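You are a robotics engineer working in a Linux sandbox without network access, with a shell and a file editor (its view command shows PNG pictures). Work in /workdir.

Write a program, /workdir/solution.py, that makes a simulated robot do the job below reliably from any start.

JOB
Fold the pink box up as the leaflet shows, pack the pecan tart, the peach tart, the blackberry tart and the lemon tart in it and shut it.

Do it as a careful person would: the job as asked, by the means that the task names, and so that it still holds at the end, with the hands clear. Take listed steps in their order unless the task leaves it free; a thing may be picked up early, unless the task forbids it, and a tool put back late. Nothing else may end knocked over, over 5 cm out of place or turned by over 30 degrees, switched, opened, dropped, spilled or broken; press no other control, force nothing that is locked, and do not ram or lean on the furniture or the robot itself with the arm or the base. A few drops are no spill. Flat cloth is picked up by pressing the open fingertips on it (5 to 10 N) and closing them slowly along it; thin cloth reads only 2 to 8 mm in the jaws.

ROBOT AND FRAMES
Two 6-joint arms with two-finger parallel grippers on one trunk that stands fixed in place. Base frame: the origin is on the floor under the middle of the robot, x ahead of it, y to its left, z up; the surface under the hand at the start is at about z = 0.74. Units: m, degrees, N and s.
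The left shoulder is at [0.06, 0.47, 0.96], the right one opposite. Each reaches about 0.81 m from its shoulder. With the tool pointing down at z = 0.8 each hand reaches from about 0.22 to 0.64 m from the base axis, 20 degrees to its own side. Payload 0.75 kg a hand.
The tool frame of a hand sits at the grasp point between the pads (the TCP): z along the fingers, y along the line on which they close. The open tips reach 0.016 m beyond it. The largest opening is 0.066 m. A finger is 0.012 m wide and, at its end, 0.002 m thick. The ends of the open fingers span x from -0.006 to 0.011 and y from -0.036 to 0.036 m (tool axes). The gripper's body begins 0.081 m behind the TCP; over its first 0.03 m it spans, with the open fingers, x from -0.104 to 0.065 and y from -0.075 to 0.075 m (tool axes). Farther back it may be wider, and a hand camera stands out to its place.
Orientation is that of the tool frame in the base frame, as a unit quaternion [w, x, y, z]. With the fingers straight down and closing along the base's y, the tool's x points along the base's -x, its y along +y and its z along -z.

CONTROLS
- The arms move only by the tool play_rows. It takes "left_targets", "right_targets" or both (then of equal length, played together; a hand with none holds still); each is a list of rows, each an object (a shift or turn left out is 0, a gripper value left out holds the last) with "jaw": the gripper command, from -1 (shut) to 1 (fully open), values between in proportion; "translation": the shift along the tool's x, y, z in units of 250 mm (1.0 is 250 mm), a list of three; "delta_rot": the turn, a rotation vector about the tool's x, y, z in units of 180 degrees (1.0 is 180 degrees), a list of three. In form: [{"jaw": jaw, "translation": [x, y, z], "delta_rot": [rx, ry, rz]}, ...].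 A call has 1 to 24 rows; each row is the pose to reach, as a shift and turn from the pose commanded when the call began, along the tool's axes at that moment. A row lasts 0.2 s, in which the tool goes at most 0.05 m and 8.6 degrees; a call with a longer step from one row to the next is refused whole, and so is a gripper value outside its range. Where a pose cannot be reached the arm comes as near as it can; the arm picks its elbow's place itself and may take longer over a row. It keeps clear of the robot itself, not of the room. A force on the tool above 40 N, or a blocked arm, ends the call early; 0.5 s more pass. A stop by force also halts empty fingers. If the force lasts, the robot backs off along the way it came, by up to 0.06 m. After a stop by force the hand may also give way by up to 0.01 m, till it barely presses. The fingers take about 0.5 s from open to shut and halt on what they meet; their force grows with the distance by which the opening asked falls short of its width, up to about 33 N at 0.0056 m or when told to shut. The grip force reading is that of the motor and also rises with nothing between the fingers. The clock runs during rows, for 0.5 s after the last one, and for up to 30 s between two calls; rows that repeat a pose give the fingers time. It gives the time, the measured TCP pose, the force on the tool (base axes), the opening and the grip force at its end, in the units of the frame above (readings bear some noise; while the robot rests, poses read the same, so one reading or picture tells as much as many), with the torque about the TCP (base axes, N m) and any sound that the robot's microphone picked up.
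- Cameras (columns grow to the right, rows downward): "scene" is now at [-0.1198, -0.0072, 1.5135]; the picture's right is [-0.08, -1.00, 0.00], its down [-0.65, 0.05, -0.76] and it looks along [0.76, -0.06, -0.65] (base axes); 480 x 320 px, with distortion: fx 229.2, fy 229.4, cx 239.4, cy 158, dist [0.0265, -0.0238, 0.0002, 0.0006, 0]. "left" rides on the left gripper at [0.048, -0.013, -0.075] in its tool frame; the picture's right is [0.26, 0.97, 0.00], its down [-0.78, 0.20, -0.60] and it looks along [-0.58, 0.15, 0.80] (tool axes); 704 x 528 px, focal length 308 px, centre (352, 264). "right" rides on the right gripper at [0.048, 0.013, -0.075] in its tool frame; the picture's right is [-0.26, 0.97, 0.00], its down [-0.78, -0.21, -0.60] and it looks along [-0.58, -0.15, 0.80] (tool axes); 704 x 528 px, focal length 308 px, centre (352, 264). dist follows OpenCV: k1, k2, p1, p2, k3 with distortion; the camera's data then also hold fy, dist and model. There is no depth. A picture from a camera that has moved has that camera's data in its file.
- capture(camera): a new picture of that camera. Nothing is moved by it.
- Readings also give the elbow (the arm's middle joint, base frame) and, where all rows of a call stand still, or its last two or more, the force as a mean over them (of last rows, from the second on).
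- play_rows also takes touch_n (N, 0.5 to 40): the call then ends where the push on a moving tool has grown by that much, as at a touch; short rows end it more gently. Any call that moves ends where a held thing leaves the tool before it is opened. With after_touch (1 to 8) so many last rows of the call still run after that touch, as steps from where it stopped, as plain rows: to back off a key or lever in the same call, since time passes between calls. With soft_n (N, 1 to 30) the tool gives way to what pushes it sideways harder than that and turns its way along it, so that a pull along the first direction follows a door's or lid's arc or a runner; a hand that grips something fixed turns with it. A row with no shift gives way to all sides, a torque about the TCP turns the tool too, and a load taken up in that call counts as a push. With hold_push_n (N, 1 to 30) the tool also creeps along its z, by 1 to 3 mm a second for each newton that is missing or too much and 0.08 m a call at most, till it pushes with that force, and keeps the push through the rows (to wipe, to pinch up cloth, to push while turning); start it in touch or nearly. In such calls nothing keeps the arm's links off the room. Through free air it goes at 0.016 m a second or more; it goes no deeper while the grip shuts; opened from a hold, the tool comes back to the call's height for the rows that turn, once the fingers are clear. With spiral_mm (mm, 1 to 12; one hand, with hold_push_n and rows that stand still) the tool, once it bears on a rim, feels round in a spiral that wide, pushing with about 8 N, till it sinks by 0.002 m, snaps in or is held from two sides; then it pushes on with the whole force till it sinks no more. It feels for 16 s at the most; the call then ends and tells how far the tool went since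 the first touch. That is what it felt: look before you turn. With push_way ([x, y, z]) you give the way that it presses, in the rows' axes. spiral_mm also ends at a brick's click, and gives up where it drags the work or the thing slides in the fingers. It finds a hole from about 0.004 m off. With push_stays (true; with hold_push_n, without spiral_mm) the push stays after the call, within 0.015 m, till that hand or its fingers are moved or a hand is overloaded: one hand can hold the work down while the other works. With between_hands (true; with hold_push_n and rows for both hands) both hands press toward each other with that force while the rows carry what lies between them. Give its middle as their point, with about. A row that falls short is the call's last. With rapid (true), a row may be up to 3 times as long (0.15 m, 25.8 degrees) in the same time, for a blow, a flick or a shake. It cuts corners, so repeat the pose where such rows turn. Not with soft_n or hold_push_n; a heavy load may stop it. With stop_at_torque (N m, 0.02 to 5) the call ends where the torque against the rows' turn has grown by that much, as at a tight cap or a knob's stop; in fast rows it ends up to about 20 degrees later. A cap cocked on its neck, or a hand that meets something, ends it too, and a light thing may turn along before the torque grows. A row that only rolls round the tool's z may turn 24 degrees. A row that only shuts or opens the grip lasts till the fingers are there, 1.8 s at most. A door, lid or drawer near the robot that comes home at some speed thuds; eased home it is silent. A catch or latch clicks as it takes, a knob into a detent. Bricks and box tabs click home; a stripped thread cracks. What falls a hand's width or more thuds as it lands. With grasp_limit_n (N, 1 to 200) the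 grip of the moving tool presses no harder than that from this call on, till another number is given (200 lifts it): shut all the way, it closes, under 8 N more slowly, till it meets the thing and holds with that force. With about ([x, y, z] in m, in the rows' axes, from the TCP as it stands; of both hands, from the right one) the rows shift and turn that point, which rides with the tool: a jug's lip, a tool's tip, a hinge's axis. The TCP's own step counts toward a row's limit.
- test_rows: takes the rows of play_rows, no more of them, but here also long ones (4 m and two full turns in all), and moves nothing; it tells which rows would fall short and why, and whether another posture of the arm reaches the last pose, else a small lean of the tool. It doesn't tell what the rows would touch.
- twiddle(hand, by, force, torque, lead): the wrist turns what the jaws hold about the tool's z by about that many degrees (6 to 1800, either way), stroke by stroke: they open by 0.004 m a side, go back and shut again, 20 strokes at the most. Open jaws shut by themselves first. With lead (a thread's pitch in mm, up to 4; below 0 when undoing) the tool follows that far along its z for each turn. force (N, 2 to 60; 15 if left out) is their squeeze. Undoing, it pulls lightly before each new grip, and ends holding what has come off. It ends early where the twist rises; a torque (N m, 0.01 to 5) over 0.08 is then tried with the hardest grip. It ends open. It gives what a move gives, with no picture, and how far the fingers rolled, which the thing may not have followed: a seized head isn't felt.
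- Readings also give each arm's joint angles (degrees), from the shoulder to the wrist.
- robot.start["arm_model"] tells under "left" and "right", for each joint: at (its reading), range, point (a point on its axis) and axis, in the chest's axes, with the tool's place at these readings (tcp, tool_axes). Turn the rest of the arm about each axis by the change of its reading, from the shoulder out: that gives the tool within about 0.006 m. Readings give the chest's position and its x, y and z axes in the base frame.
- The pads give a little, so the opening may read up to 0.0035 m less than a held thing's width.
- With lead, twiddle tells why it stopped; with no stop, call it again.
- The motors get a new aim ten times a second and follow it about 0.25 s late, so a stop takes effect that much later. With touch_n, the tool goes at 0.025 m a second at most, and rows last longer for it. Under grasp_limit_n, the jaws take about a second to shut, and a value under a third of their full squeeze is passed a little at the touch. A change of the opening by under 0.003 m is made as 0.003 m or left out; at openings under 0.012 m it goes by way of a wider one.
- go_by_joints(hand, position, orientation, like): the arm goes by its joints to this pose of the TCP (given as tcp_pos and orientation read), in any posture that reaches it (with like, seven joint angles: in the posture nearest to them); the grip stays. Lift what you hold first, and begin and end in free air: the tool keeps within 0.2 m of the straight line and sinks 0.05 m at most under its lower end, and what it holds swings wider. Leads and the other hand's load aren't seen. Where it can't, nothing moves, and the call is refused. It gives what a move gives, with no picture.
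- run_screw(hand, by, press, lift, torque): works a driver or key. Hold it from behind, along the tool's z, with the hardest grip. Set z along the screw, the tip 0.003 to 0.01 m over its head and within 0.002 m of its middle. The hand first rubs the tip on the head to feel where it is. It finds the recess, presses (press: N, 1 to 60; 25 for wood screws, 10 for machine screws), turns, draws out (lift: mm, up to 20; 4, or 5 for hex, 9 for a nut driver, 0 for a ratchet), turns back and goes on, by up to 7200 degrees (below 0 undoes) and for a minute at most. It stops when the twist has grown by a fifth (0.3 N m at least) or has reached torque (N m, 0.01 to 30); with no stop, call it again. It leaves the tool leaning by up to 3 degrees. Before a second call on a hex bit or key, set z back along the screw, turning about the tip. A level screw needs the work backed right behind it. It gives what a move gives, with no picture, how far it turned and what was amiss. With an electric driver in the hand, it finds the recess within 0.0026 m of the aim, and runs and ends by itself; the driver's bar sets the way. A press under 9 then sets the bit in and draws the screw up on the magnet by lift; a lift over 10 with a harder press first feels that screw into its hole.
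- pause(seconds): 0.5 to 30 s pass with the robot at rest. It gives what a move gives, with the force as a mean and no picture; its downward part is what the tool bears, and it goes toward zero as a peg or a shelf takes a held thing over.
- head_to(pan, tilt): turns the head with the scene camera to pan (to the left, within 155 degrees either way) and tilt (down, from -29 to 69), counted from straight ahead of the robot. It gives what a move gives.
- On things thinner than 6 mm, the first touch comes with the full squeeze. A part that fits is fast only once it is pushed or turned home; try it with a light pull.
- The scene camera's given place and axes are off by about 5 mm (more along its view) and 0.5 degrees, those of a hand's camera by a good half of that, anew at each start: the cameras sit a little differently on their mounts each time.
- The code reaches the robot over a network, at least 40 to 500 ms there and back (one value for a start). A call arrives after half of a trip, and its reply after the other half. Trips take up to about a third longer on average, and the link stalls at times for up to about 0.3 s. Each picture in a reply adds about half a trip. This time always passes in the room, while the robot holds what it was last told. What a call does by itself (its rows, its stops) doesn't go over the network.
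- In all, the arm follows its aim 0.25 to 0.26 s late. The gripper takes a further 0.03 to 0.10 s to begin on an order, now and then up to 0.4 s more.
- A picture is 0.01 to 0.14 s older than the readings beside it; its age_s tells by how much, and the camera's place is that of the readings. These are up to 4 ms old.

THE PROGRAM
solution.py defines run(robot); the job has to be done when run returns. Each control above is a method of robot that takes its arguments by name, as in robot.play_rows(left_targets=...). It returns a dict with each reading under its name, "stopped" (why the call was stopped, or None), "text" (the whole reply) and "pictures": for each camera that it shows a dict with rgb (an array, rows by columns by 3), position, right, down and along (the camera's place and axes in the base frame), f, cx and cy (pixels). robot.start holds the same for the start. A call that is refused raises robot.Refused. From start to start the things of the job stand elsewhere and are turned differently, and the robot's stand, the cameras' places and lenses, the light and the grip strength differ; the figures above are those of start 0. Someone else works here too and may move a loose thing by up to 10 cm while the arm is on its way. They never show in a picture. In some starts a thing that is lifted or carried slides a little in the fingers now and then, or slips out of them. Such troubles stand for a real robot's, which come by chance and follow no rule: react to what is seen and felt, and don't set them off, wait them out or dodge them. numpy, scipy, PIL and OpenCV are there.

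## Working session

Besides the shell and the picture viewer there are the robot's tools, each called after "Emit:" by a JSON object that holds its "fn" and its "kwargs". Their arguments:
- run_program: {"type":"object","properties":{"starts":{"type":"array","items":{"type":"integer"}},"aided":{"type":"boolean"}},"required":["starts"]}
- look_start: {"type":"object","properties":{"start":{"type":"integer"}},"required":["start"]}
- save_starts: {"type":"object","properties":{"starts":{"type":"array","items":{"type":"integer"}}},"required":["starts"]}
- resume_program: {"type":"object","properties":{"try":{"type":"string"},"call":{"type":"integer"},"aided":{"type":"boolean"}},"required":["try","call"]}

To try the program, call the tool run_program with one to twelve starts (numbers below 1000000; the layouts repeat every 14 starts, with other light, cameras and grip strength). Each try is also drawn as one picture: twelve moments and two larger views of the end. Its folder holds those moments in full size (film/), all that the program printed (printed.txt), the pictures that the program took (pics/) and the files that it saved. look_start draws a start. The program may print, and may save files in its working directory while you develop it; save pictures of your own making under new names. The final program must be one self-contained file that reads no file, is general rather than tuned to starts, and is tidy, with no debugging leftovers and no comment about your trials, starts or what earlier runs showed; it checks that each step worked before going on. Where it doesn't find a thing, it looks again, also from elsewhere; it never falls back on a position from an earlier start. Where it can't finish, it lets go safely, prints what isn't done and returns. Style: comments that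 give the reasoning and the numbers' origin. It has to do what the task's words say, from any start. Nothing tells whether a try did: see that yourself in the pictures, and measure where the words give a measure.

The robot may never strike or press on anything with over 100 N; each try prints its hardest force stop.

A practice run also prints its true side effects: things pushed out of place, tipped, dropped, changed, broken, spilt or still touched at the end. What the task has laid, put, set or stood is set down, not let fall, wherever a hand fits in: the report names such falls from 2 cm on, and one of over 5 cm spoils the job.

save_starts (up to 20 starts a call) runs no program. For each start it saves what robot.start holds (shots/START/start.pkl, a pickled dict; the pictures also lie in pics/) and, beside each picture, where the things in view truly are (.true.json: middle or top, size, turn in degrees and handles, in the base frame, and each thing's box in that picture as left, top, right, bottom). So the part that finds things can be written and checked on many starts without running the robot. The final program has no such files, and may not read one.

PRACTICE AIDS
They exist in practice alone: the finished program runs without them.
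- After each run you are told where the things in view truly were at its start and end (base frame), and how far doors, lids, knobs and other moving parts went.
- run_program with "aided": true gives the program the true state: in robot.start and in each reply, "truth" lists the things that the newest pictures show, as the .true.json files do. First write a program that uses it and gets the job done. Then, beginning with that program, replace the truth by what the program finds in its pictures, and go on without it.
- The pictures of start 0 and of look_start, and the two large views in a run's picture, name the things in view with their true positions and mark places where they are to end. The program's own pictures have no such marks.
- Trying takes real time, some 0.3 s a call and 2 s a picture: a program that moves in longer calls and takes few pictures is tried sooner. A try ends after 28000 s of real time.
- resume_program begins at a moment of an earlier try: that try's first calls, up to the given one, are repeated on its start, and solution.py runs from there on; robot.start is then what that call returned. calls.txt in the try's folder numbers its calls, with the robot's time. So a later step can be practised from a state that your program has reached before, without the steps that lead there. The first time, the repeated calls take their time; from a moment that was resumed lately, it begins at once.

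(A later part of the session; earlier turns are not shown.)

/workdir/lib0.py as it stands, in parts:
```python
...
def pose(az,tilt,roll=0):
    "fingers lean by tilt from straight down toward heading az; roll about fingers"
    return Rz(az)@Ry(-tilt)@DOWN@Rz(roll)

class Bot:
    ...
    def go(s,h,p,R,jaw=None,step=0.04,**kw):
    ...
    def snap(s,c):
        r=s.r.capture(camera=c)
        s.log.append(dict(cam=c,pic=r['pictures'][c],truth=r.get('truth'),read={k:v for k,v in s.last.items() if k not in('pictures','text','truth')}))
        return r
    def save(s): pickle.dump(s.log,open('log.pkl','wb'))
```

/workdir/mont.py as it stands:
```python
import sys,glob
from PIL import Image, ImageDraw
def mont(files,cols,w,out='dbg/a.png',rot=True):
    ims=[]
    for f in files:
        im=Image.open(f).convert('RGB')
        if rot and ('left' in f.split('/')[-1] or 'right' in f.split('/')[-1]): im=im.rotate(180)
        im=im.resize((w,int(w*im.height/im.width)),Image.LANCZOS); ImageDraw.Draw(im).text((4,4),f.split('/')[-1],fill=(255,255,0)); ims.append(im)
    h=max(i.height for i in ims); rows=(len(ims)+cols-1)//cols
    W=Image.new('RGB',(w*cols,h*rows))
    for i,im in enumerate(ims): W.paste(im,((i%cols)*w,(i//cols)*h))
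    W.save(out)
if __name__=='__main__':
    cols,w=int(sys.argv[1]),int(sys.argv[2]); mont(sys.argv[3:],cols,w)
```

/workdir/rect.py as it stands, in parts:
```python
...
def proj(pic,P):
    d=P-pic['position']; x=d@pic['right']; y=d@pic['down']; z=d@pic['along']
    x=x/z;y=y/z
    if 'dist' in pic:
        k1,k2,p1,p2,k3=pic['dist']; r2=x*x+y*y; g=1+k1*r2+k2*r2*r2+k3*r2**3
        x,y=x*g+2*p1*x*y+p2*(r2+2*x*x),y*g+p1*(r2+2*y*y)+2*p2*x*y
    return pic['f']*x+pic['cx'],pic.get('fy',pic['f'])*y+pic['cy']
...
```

View /workdir/dbg/a.png

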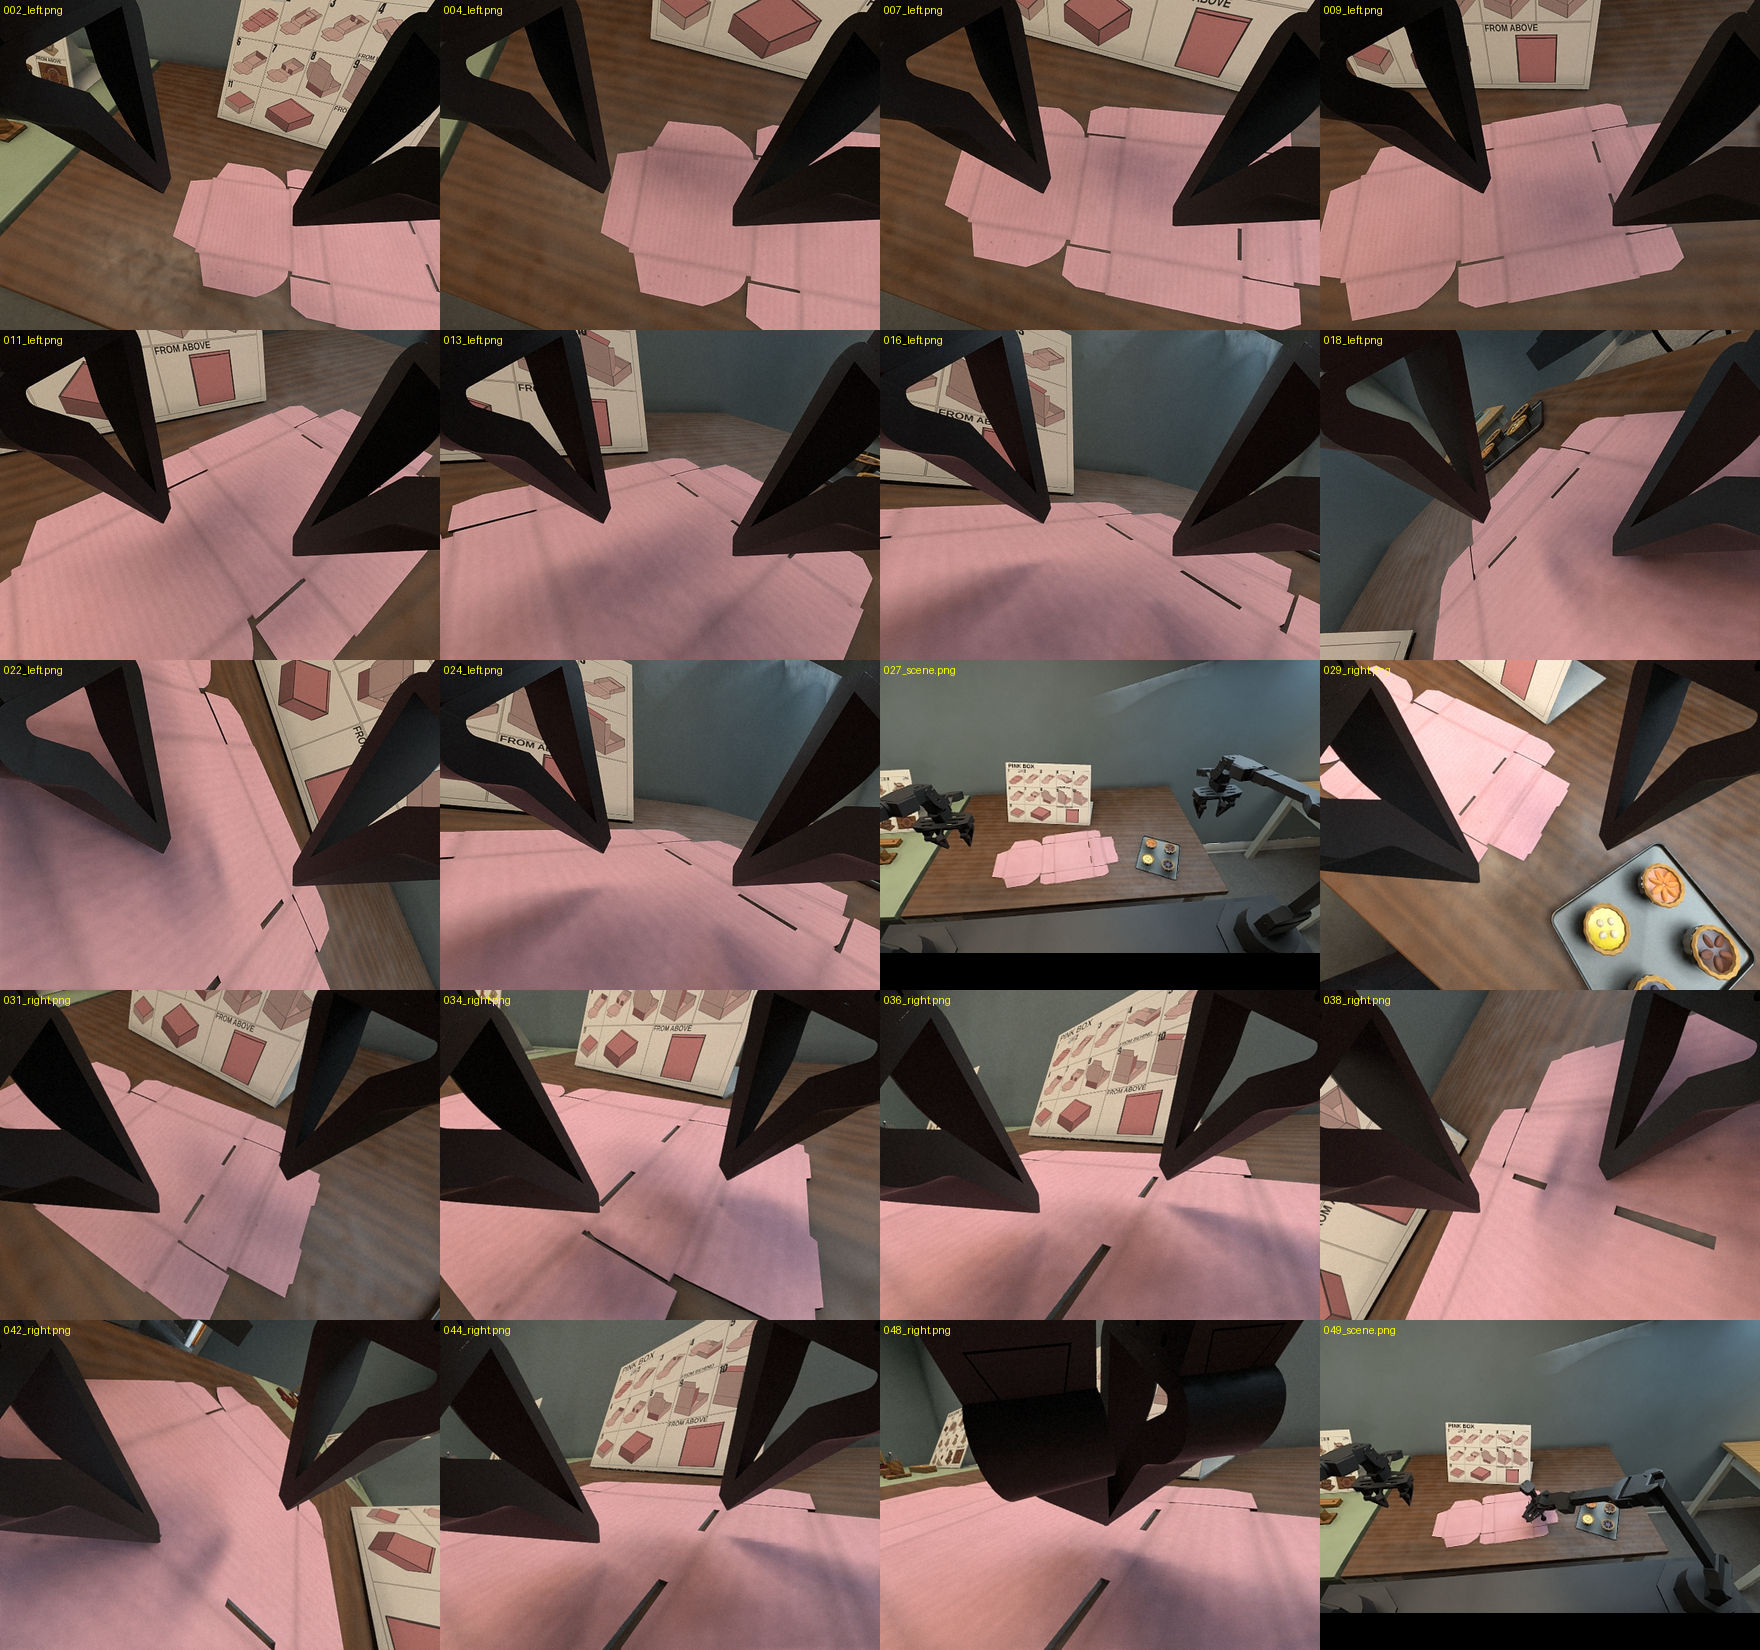

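```bash
cd /workdir && cat > r2.py <<'EOF'
import pickle,numpy as np,cv2
from rect import proj
from PIL import Image
L=pickle.load(open('runs/003_start0/log.pkl','rb'))
s=0.0004
xs=np.arange(0.15,-0.15,-s); ys=np.arange(0.35,-0.22,-s)
X,Y=np.meshgrid(xs,ys,indexing='ij')
a=np.radians(5)
P=np.stack([0.462+X*np.cos(a)-Y*np.sin(a),0.066+X*np.sin(a)+Y*np.cos(a),np.full_like(X,0.7425)],-1)
out=[]
for k in (2,11):
    pic=L[k]['pic']
    u,v=proj(pic,P); im=cv2.remap(np.ascontiguousarray(pic['rgb']),u.astype('f4'),v.astype('f4'),cv2.INTER_CUBIC)
    for x in (-0.0765,0.0765): im[int((0.15-x)/s),::6]=(0,255,0)
    for y in (-0.0815,0.0815,-0.1325,0.1325,-0.1393,0.285): im[::6,int((0.35-y)/s)]=(0,255,0)
    out.append(im)
Image.fromarray(np.vstack(out)).save('dbg/a.png')
EOF
python3 r2.py
```

```text
(no output)
```

View /workdir/dbg/a.png

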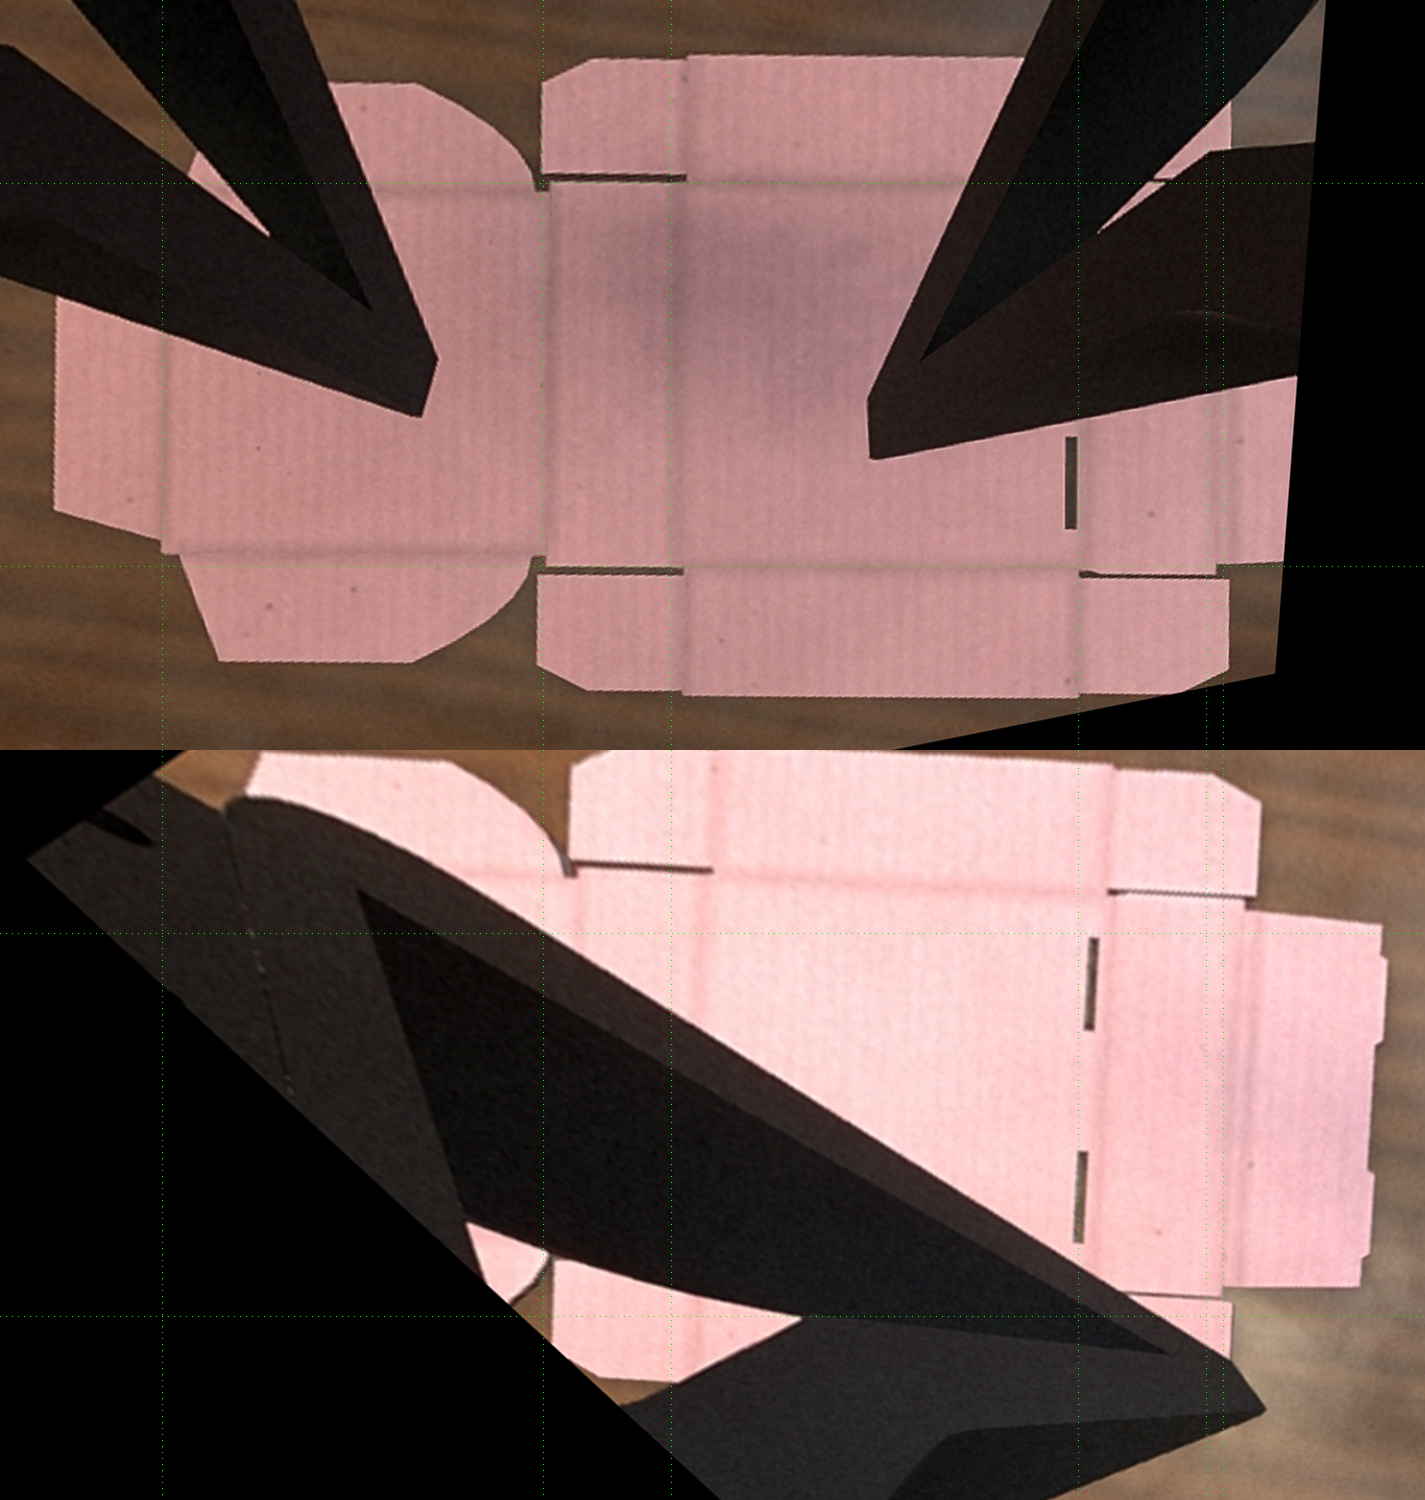

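```bash
cd /workdir
cat > vis0.py <<'EOF'
import numpy as np, cv2
from scipy.spatial.transform import Rotation as Rot
from scipy.ndimage import map_coordinates
HALF=[(0,-187),(25.5,-187),(26.5,-189.5),(59,-189.5),(60,-187),(74.5,-187),(74.5,-132.5),(78,-132.5),(78,-78.5),(80,-78.5),(80,-136.7),(116,-136.7),(125.8,-118),(125.8,-78.3),(127.7,-78.3),(127.7,78.3),(125.8,78.3),(125.8,116),(116,135.4),(79.7,135.4),(79.7,78.3),(76.5,78.3),(76.5,132.5),(72.3,132.5),(72.3,138),(80,140.5),(88,145),(97,155),(107,170),(114.5,185.5),(114.5,262),(72.3,277.5),(72.3,285),(66,285),(53.5,327),(0,327)]
def outline(half=HALF):
    h=np.array(half,float); full=np.vstack([h,(h*[-1,1])[::-1][1:-1]])
    segs=[(full[i],full[(i+1)%len(full)]) for i in range(len(full))]
    for sx in(1,-1):
        q=np.array([(24.5,-72),(61,-72),(61,-77),(24.5,-77)],float)*[sx,1]
        if sx<0:q=q[::-1]
        segs+=[(q[i],q[(i+1)%4]) for i in range(4)]
    P=[];T=[];I=[]
    for i,(a,b) in enumerate(segs):
        l=np.linalg.norm(b-a)
        if l<4.5: continue
        n=max(1,int(l/4))
        for t in (np.arange(n)+.5)/n: P.append(a+(b-a)*t);T.append((b-a)/l);I.append(i)
    return np.array(P)/1000,np.array(T),np.array(I),segs
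def cam_R(pic): 
    R=np.stack([pic['right'],pic['down'],pic['along']],1); u,_,v=np.linalg.svd(R); return u@v
def project(pic,R,t,P):
    c=(P-t)@R; z=np.maximum(c[:,2],1e-3); x=c[:,0]/z;y=c[:,1]/z
    if 'dist' in pic:
        k1,k2,p1,p2,k3=pic['dist']; r2=np.minimum(x*x+y*y,2); g=1+k1*r2+k2*r2*r2+k3*r2**3
        x,y=x*g+2*p1*x*y+p2*(r2+2*x*x),y*g+p1*(r2+2*y*y)+2*p2*x*y
    return np.stack([pic['f']*x+pic['cx'],pic.get('fy',pic['f'])*y+pic['cy']],1),c[:,2]
def fit(pic,R,t,half=HALF,thick=0.003,ranges=(30,30,20,12,8,5,3,3,2,2),dbg=None,prior=(0.01,0.05),off=0.5):
    "camera pose (R,t) in box frame, z=0 table"
    P2,T2,I,segs=outline(half)
    img=pic['rgb'].astype('f4'); B=cv2.GaussianBlur(0.6*img[...,2]+0.4*img[...,0],(0,0),0.8); V=cv2.GaussianBlur(img.max(2),(0,0),0.8)
    H,W=B.shape; R0,t0=R.copy(),t.copy()
    N2=np.stack([T2[:,1],-T2[:,0]],1)
    for rg in ranges:
        facing=((t[:2]-P2)*N2).sum(1)>0
        P=np.c_[P2,np.where(facing,0.0,thick)]
        uv,z=project(pic,R,t,P); uv2,_=project(pic,R,t,P+np.c_[T2,0*z]*1e-4); uv3,_=project(pic,R,t,P+np.c_[N2,0*z]*1e-4)
        d=uv2-uv; n=np.stack([d[:,1],-d[:,0]],1); n/=np.linalg.norm(n,axis=1,keepdims=True)+1e-12; n*=np.sign(((uv3-uv)*n).sum(1))[:,None]
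        ok=(z>0.02)&(uv[:,0]>3)&(uv[:,0]<W-3)&(uv[:,1]>3)&(uv[:,1]<H-3)
        s=np.arange(-rg-2,rg+2.01,0.5)
        S=uv[:,None]+n[:,None]*s[None,:,None]-off
        prof=map_coordinates(B,[S[...,1],S[...,0]],order=1,mode='nearest'); pv=map_coordinates(V,[S[...,1],S[...,0]],order=1,mode='nearest')
        g=prof[:,2:-6]-prof[:,6:-2]; ss=s[4:-4]
        g=np.where(pv[:,8:]<0.22*pv[:,:-8],0,g) if rg>4 else g
        g=np.where(pv[:,8:]<45,g*(rg<=4),g)
        sc=g*np.exp(-0.5*(ss/(rg*0.8))**2)
        k=np.clip(sc.argmax(1),1,len(ss)-2); r=np.arange(len(k)); a,b,c=g[r,k-1],g[r,k],g[r,k+1]
        e=ss[k]+0.5*np.clip(0.5*(a-c)/np.minimum(a-2*b+c,-1e-6),-1,1)
        ok&=(b>15)&(pv[r,k]>70)
        tgt=uv+n*e[:,None]
        for it in range(4):
            res=((project(pic,R,t,P)[0]-tgt)*n).sum(1)
            J=np.zeros((len(P),6))
            for j in range(6):
                dx=np.zeros(6);dx[j]=1e-5
                J[:,j]=(((project(pic,Rot.from_rotvec(dx[3:]).as_matrix()@R,t+dx[:3],P)[0]-tgt)*n).sum(1)-res)/1e-5
            c=max(0.6,rg*0.25); w=ok/(1+(res/c)**2)**2/c**2*0.3
            pw=np.array([1/prior[0]**2]*3+[1/prior[1]**2]*3); x0=np.r_[t-t0,Rot.from_matrix(R@R0.T).as_rotvec()]
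            A=J.T@(J*w[:,None])+np.diag(pw); dx=-np.linalg.solve(A,J.T@(w*res)+pw*x0)
            t=t+dx[:3];R=Rot.from_rotvec(dx[3:]).as_matrix()@R
    res=((project(pic,R,t,P)[0]-tgt)*n).sum(1); good=ok&(abs(res)<1.5)
    mm=1e-4/np.maximum(abs(((uv3-uv)*n).sum(1)),1e-9)
    if dbg is not None:
        im=cv2.resize(np.ascontiguousarray(pic['rgb']),None,fx=2,fy=2)
        for p,gd in zip(project(pic,R,t,P)[0],good): cv2.circle(im,(int(np.clip(p[0]*2,-9,1e4)),int(np.clip(p[1]*2,-9,1e4))),2,(0,255,0) if gd else (0,0,255),-1)
        cv2.imwrite(dbg,im[...,::-1])
    return R,t,dict(n=good.sum(),rms=res[good].std(),I=I[ok],res=(-res*mm)[ok],facing=facing[ok],cov=np.linalg.inv(A),px=mm[ok])
EOF
cat > t1.py <<'EOF'
import pickle,numpy as np,collections
from vis0 import *
np.set_printoptions(suppress=True,precision=1,linewidth=160)
L=pickle.load(open('runs/003_start0/log.pkl','rb'))
acc=collections.defaultdict(list)
for k,l in enumerate(L):
    pic=l['pic']; yaw=5 if k<15 else 4
    Rb=Rot.from_euler('z',yaw,degrees=True).as_matrix(); pb=np.array([0.462,0.0664,0.74])
    R0=Rb.T@cam_R(pic); t0=Rb.T@(pic['position']-pb)
    R,t,inf=fit(pic,R0,t0,dbg=f'dbg/f{k:02d}_{l["cam"]}.png')
    h=l['cam']; s=''
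    if h!='scene':
        tcp=Rb.T@(np.array(l['read'][h+'_tcp_pos'])-pb); tt=t+R@R0.T@(tcp-t0); s=1000*Rb@(tt-tcp)
        if inf['n']>150:
            for i,r,f,px in zip(inf['I'],inf['res'],inf['facing'],inf['px']):
                if px<0.0012: acc[i].append((r*1000,f))
    print(k,h,inf['n'],round(inf['rms'],2),'dt',1000*Rb@(t-t0),'dR',np.degrees(Rb@Rot.from_matrix(R@R0.T).as_rotvec()),'tcp',s)
segs=outline()[3]
for i in sorted(acc):
    a=np.array(acc[i]); print(i,segs[i][0],segs[i][1],'away',(a[:,1]==0).sum(),np.round(np.median(a[a[:,1]==0,0]),1) if (a[:,1]==0).any() else '','facing',(a[:,1]==1).sum(),np.round(np.median(a[a[:,1]==1,0]),1) if (a[:,1]==1).any() else '')
EOF
python3 t1.py; python3 mont.py 2 800 dbg/f02_left.png dbg/f05_left.png dbg/f11_right.png dbg/f13_right.png
```

```text
0 left 246 0.45 dt [-0.7  2.4 -3.1] dR [-0.3 -0.6  0.3] tcp [-0.1  2.3 -2.7]
1 left 201 0.45 dt [-2.3  4.7 -3.5] dR [-0.2 -0.5  0.4] tcp [-1.6  4.5 -3.5]
2 left 311 0.49 dt [-1.2  4.  -1.5] dR [-0.4 -0.1  0.4] tcp [-1.   3.5 -1.6]
3 left 338 0.51 dt [-1.3  5.4 -0.5] dR [-0.8 -0.3  0.4] tcp [-0.8  4.4 -0.3]
4 left 224 0.48 dt [ 3.8 -0.3  0.4] dR [-0.4  0.1  0.3] tcp [ 3.9 -0.6  0.5]
5 left 141 0.65 dt [ 0.4 -2.6  1. ] dR [-0.6 -0.3  0.2] tcp [ 0.8 -3.   1.7]
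6 left 141 0.45 dt [ 0.3 -0.7  2.4] dR [-0.9  0.2  0.2] tcp [ 0.3 -0.9  2.9]
7 left 156 0.52 dt [-3.  -1.8  3. ] dR [-1.6 -0.1  0.4] tcp [-2.5 -3.1  5.2]
8 left 135 0.43 dt [-2.6 -2.6 -1.7] dR [-0.8 -0.2  0.2] tcp [-2.4 -3.3 -1.6]
9 left 139 0.47 dt [-0.1 -1.5  1.9] dR [-0.9  0.2  0.1] tcp [-0.  -1.8  2.5]
10 scene 489 0.47 dt [ -6.3   1.1 -15.5] dR [ 0.2 -1.   0.1] tcp 
11 right 283 0.56 dt [-2.6  2.2 -4. ] dR [0.4 0.5 3.4] tcp [-3.9  4.4 -4.1]
12 right 267 0.5 dt [-0.2  1.1 -0.9] dR [-0.6  0.6  3.7] tcp [-2.5  3.  -1.6]
13 right 198 0.57 dt [ 0.9  0.9 -3.1] dR [-1.2 -0.6  3.2] tcp [-0.8  2.9 -3.4]
14 right 113 0.47 dt [ 8.9 -1.6 -3.1] dR [-1.8 -1.1  2.8] tcp [ 6.9  0.9 -3.4]
15 right 124 0.42 dt [ 7.1 -6.  -4.5] dR [-2.2 -1.5  2.7] tcp [ 9.1 -5.5 -2.6]
16 right 194 0.3 dt [-0.4  4.4 -0.6] dR [-2.1 -1.5  1.3] tcp [-0.8  2.6 -3.2]
17 right 115 0.44 dt [ 8.7 -1.1 -3.3] dR [-1.9 -1.4  2.5] tcp [ 7.1  1.  -3.4]
18 right 110 0.31 dt [ 6.5  0.4 -2.4] dR [-2.1 -1.3  2.2] tcp [ 5.1  2.1 -2.8]
19 scene 392 0.46 dt [ -4.8   3.9 -14.5] dR [ 0.3 -0.9 -0.3] tcp 
0 [   0. -187.] [  25.5 -187. ] away 11 0.1 facing 6 0.1
2 [  26.5 -189.5] [  59.  -189.5] away 16 0.6 facing 8 0.7
4 [  60. -187.] [  74.5 -187. ] away 7 0.1 facing 3 0.1
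5 [  74.5 -187. ] [  74.5 -132.5] away 35 -1.1 facing 0 
7 [  78.  -132.5] [ 78.  -78.5] away 41 -0.2 facing 0 
9 [ 80.  -78.5] [  80.  -136.7] away 0  facing 21 -2.1
10 [  80.  -136.7] [ 116.  -136.7] away 10 1.1 facing 9 -0.1
11 [ 116.  -136.7] [ 125.8 -118. ] away 2 -0.4 facing 0 
12 [ 125.8 -118. ] [125.8 -78.3] away 9 0.7 facing 0 
14 [127.7 -78.3] [127.7  78.3] away 68 -0.0 facing 0 
16 [125.8  78.3] [125.8 116. ] away 17 -0.3 facing 0 
17 [125.8 116. ] [116.  135.4] away 11 -0.2 facing 0 
18 [116.  135.4] [ 79.7 135.4] away 9 0.9 facing 9 -0.2
19 [ 79.7 135.4] [79.7 78.3] away 0  facing 34 -1.2
21 [76.5 78.3] [ 76.5 132.5] away 32 0.1 facing 0 
23 [ 72.3 132.5] [ 72.3 138. ] away 3 -0.1 facing 0 
24 [ 72.3 138. ] [ 80.  140.5] away 2 -0.2 facing 2 -0.3
25 [ 80.  140.5] [ 88. 145.] away 2 0.1 facing 6 -1.1
26 [ 88. 145.] [ 97. 155.] away 6 0.0 facing 8 -1.5
27 [ 97. 155.] [107. 170.] away 16 -0.2 facing 4 0.5
28 [107. 170.] [114.5 185.5] away 15 0.0 facing 0 
29 [114.5 185.5] [114.5 262. ] away 45 0.0 facing 0 
30 [114.5 262. ] [ 72.3 277.5] away 36 0.1 facing 0 
31 [ 72.3 277.5] [ 72.3 285. ] away 3 -0.1 facing 0 
32 [ 72.3 285. ] [ 66. 285.] away 3 0.3 facing 0 
33 [ 66. 285.] [ 53.5 327. ] away 22 1.0 facing 0 
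34 [ 53.5 327. ] [  0. 327.] away 34 -0.0 facing 0 
35 [  0. 327.] [-53.5 327. ] away 39 0.0 facing 0 
36 [-53.5 327. ] [-66. 285.] away 26 1.2 facing 10 0.8
37 [-66. 285.] [-72.3 285. ] away 4 -0.1 facing 0 
38 [-72.3 285. ] [-72.3 277.5] away 2 0.0 facing 2 -0.1
39 [-72.3 277.5] [-114.5  262. ] away 44 0.1 facing 0 
40 [-114.5  262. ] [-114.5  185.5] away 57 0.1 facing 19 0.0
41 [-114.5  185.5] [-107.  170.] away 12 -0.1 facing 7 -1.1
42 [-107.  170.] [-97. 155.] away 12 0.1 facing 4 -1.1
43 [-97. 155.] [-88. 145.] away 11 0.0 facing 3 -1.5
44 [-88. 145.] [-80.  140.5] away 6 0.1 facing 4 -1.0
45 [-80.  140.5] [-72.3 138. ] away 6 -0.1 facing 2 -0.8
46 [-72.3 138. ] [-72.3 132.5] away 4 -0.3 facing 1 -0.3
48 [-76.5 132.5] [-76.5  78.3] away 65 -0.1 facing 13 -0.4
50 [-79.7  78.3] [-79.7 135.4] away 21 -0.2 facing 69 -0.5
51 [-79.7 135.4] [-116.   135.4] away 25 0.9 facing 24 0.0
52 [-116.   135.4] [-125.8  116. ] away 14 -0.1 facing 5 -0.7
53 [-125.8  116. ] [-125.8   78.3] away 43 -0.4 facing 9 -0.5
55 [-127.7   78.3] [-127.7  -78.3] away 197 -0.0 facing 2 -0.4
57 [-125.8  -78.3] [-125.8 -118. ] away 34 0.0 facing 0 
58 [-125.8 -118. ] [-116.  -136.7] away 8 0.1 facing 0 
59 [-116.  -136.7] [ -80.  -136.7] away 18 0.3 facing 8 -0.1
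60 [ -80.  -136.7] [-80.  -78.5] away 34 -0.0 facing 32 -0.3
62 [-78.  -78.5] [ -78.  -132.5] away 40 0.1 facing 36 -0.0
64 [ -74.5 -132.5] [ -74.5 -187. ] away 26 -1.3 facing 16 -1.1
65 [ -74.5 -187. ] [ -60. -187.] away 3 0.0 facing 2 -0.1
67 [ -59.  -189.5] [ -26.5 -189.5] away 16 0.4 facing 8 0.5
69 [ -25.5 -187. ] [   0. -187.] away 12 0.0 facing 6 0.0
70 [ 24.5 -72. ] [ 61. -72.] away 15 -0.1 facing 35 -0.9
71 [ 61. -72.] [ 61. -77.] away 0  facing 3 -1.4
72 [ 61. -77.] [ 24.5 -77. ] away 26 0.4 facing 23 -0.3
73 [ 24.5 -77. ] [ 24.5 -72. ] away 7 -0.9 facing 0 
74 [-24.5 -77. ] [-61. -77.] away 27 0.1 facing 21 -0.5
75 [-61. -77.] [-61. -72.] away 4 0.5 facing 2 -0.2
76 [-61. -72.] [-24.5 -72. ] away 26 -0.0 facing 22 -0.6
77 [-24.5 -72. ] [-24.5 -77. ] away 1 -1.1 facing 4 -1.4
```

View /workdir/dbg/a.png

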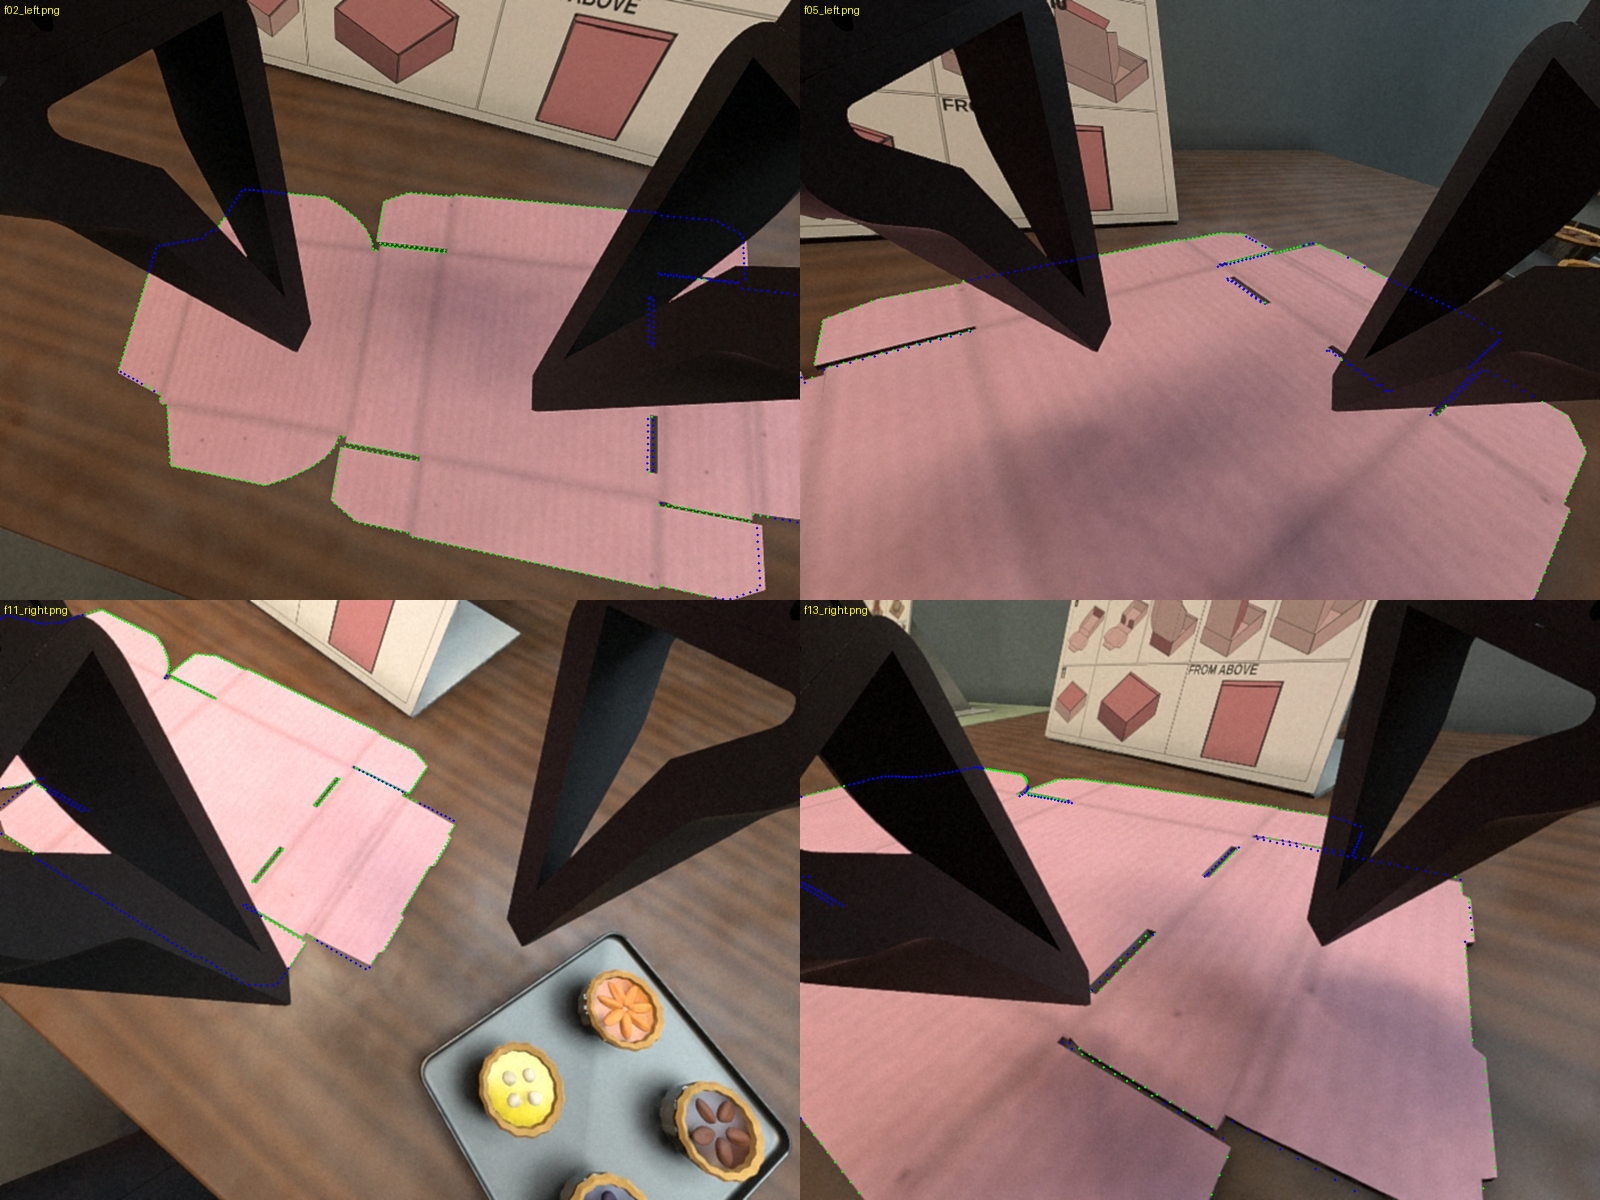

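```bash
cd /workdir && python3 -c "
from PIL import Image, ImageEnhance
import numpy as np
def cr(f,box,k,g=1):
    im=Image.open('runs/003_start0/pics/'+f).rotate(180).crop(box); im=im.resize((im.width*k,im.height*k),Image.BICUBIC)
    a=np.array(im)/255.; return Image.fromarray((255*a**g).astype('u1'))
W=Image.new('RGB',(1400,900))
W.paste(cr('034_right.png',(220,360,420,510),4,0.6),(0,0))
W.paste(cr('044_right.png',(250,400,400,528),4,0.6),(800,0))
W.paste(cr('042_right.png',(200,300,350,375),4,0.5),(0,600))
W.paste(cr('048_right.png',(290,260,440,350),4,0.5),(800,530))
W.save('dbg/a.png')"
```

```text
(no output)
```

View /workdir/dbg/a.png

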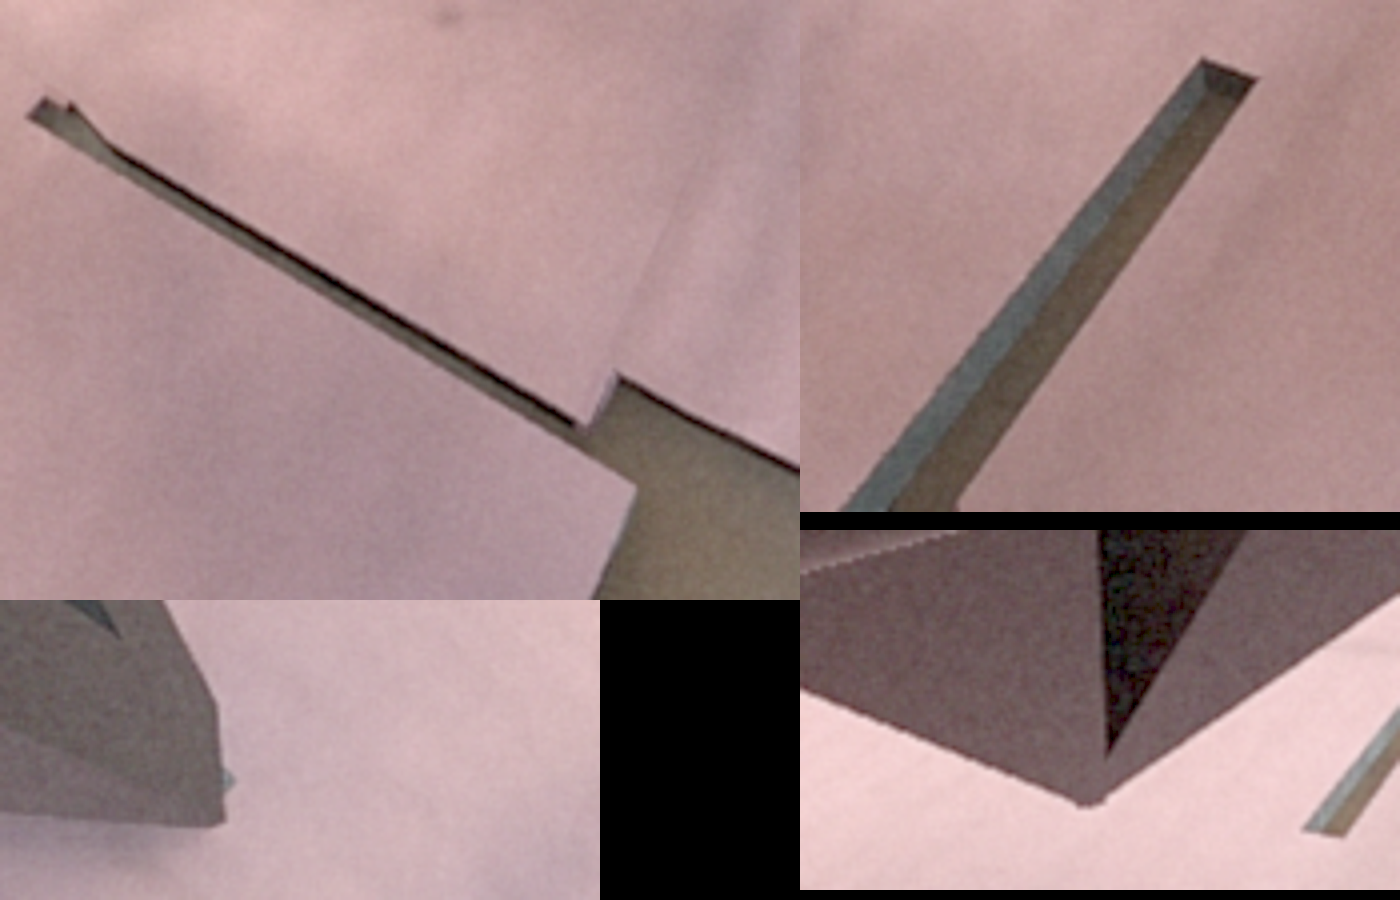

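```bash
cd /workdir && cat > kin0.py <<'EOF'
SH={'left':np.array([0.06,0.47,0.96]),'right':np.array([0.06,-0.47,0.96])}
SG={'left':-1.,'right':1.}
L_TOOL=0.1997
def _rz(a): c,s=np.cos(a),np.sin(a); return np.array([[c,-s,0],[s,c,0],[0,0,1]])
def _ry(a): c,s=np.cos(a),np.sin(a); return np.array([[c,0,s],[0,1,0],[-s,0,c]])
def fk(h,q,full=False):
    "q: six angles (rad) as read"
    g=SG[h]; R1=_rz(g*q[0]); R2=R1@_ry(q[1]); e=SH[h]+R2@[0.06,0,0.3]; R3=R2@_ry(q[2]); w=e+R3@[0,0,0.3]
    R4=R3@_rz(g*q[3]); R5=R4@_ry(q[4]); R=R5@_rz(g*q[5]); p=w+R[:,2]*L_TOOL
    if full:
        ax=[np.array([0,0,g]),R1[:,1],R1[:,1],g*R3[:,2],R4[:,1],g*R[:,2]]; pt=[SH[h],SH[h],e,w,w,w]
        J=np.array([np.r_[np.cross(a,p-o),a] for a,o in zip(ax,pt)]).T
        return p,R,J,e,w
    return p,R
def ik(h,p,R,near=None):
    g=SG[h]; w=p-R[:,2]*L_TOOL-SH[h]; a=np.arctan2(w[1],w[0]); r=np.hypot(w[0],w[1]); d=np.hypot(r,w[2]); l1=np.hypot(0.06,0.3); l2=0.3
    c=(d*d-l1*l1-l2*l2)/(2*l1*l2)
    if c>0.9999: return None
    b=np.arccos(c); o=np.arctan2(0.06,0.3)
    q2=np.arctan2(r,w[2])-np.arctan2(l2*np.sin(b),l1+l2*np.cos(b))-o; q3=b+o
    M=(_rz(a)@_ry(q2+q3)).T@R; best=None
    for s in(1,-1):
        q5=s*np.arccos(np.clip(M[2,2],-1,1)); q4=np.arctan2(s*M[1,2],s*M[0,2]); q6=np.arctan2(s*M[2,1],-s*M[2,0])
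        q=np.array([g*a,q2,q3,g*q4,q5,g*q6]); cost=abs(q[3]) if near is None else abs(q-near).sum()
        if best is None or cost<best[0]: best=(cost,q)
    return best[1]
def joints(read,h): return np.radians(np.array(read[h+'_joint angles'])[[0,1,3,4,5,6]])
EOF
cat lib0.py kin0.py > t2.py; cat >> t2.py <<'EOF'
for i in (0,3):
  d=pickle.load(open(f'shots/{i}/start.pkl','rb'))
  for h in('left','right'):
    m=d['arm_model'][h]; q=np.radians(np.array(m['at'])[[0,1,3,4,5,6]]); p,R=fk(h,q)
    print(p-m['tcp']-[0,0,.96],p-d[h+'_tcp_pos'],abs(R.T-m['tool_axes']).max(),np.degrees(ik(h,p,R)-q))
EOF
python3 t2.py
cat lib0.py kin0.py > solution.py; cat >> solution.py <<'EOF'
def run(robot):
    b=Bot(robot)
    b.go('left',[0.35,0.3,1.0],pose(0,0))
    b.go('right',[0.36,-0.08,0.88],pose(0,0))
    b.go('left',[0.36,0.17,0.97],pose(-90,45)); b.snap('left')
    b.go('right',[0.36,-0.08,0.88],pose(45,0)); b.snap('left')
    b.go('right',[0.36,-0.08,0.88],pose(90,0)); b.snap('left')
    b.go('right',[0.36,-0.08,0.88],pose(90,0),jaw=-1); robot.pause(seconds=0.6); b.snap('left')
    b.go('left',[0.35,0.3,0.95],pose(0,0)); b.go('right',[0.36,-0.2,0.9],pose(45,0))
    rng=np.random.default_rng(0); data=[]
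    for h,g in(('left',1),('right',-1)):
        for c,az,tl in(([0.42,0.15*g,0.83],-45*g,10),([0.46,0.06*g,0.83],-45*g,22),([0.40,0.2*g,0.83],-90*g,30)):
            b.go(h,c,pose(az,tl))
            for k in range(22):
                sc=rng.choice([0.004,0.012,0.03])
                p=np.clip(b.cmd[h][0]+rng.normal(size=3)*sc,np.array(c)-0.03,np.array(c)+0.03); R=Rot.from_rotvec(rng.normal(size=3)*sc*2).as_matrix()@pose(az,tl)
                r=b.go(h,p,R); data.append((h,p,R,{k:v for k,v in r.items() if k.startswith(h)}))
        b.go(h,[0.35,0.35*g,0.95],pose(0,0))
    pickle.dump(data,open('id.pkl','wb'))
EOF
```

```text
[ 0.0001 -0.0004 -0.0003] [ 0.0002 -0.0002 -0.0003] 0.0008633402048305872 [ 0.  0. -0. -0.  0.  0.]
[0.0004 0.     0.    ] [0.0008 0.     0.    ] 0.0009207185129769067 [-0.  0. -0. -0.  0. -0.]
[ 0.0001 -0.0003 -0.0002] [ 0.0001 -0.0003 -0.0001] 0.0008944185663590665 [ 0. -0.  0.  0. -0.  0.]
[ 0.0003  0.0002 -0.0002] [ 0.0003  0.0003 -0.0003] 0.000788095076636422 [-0.  0. -0.  0.  0.  0.]
```

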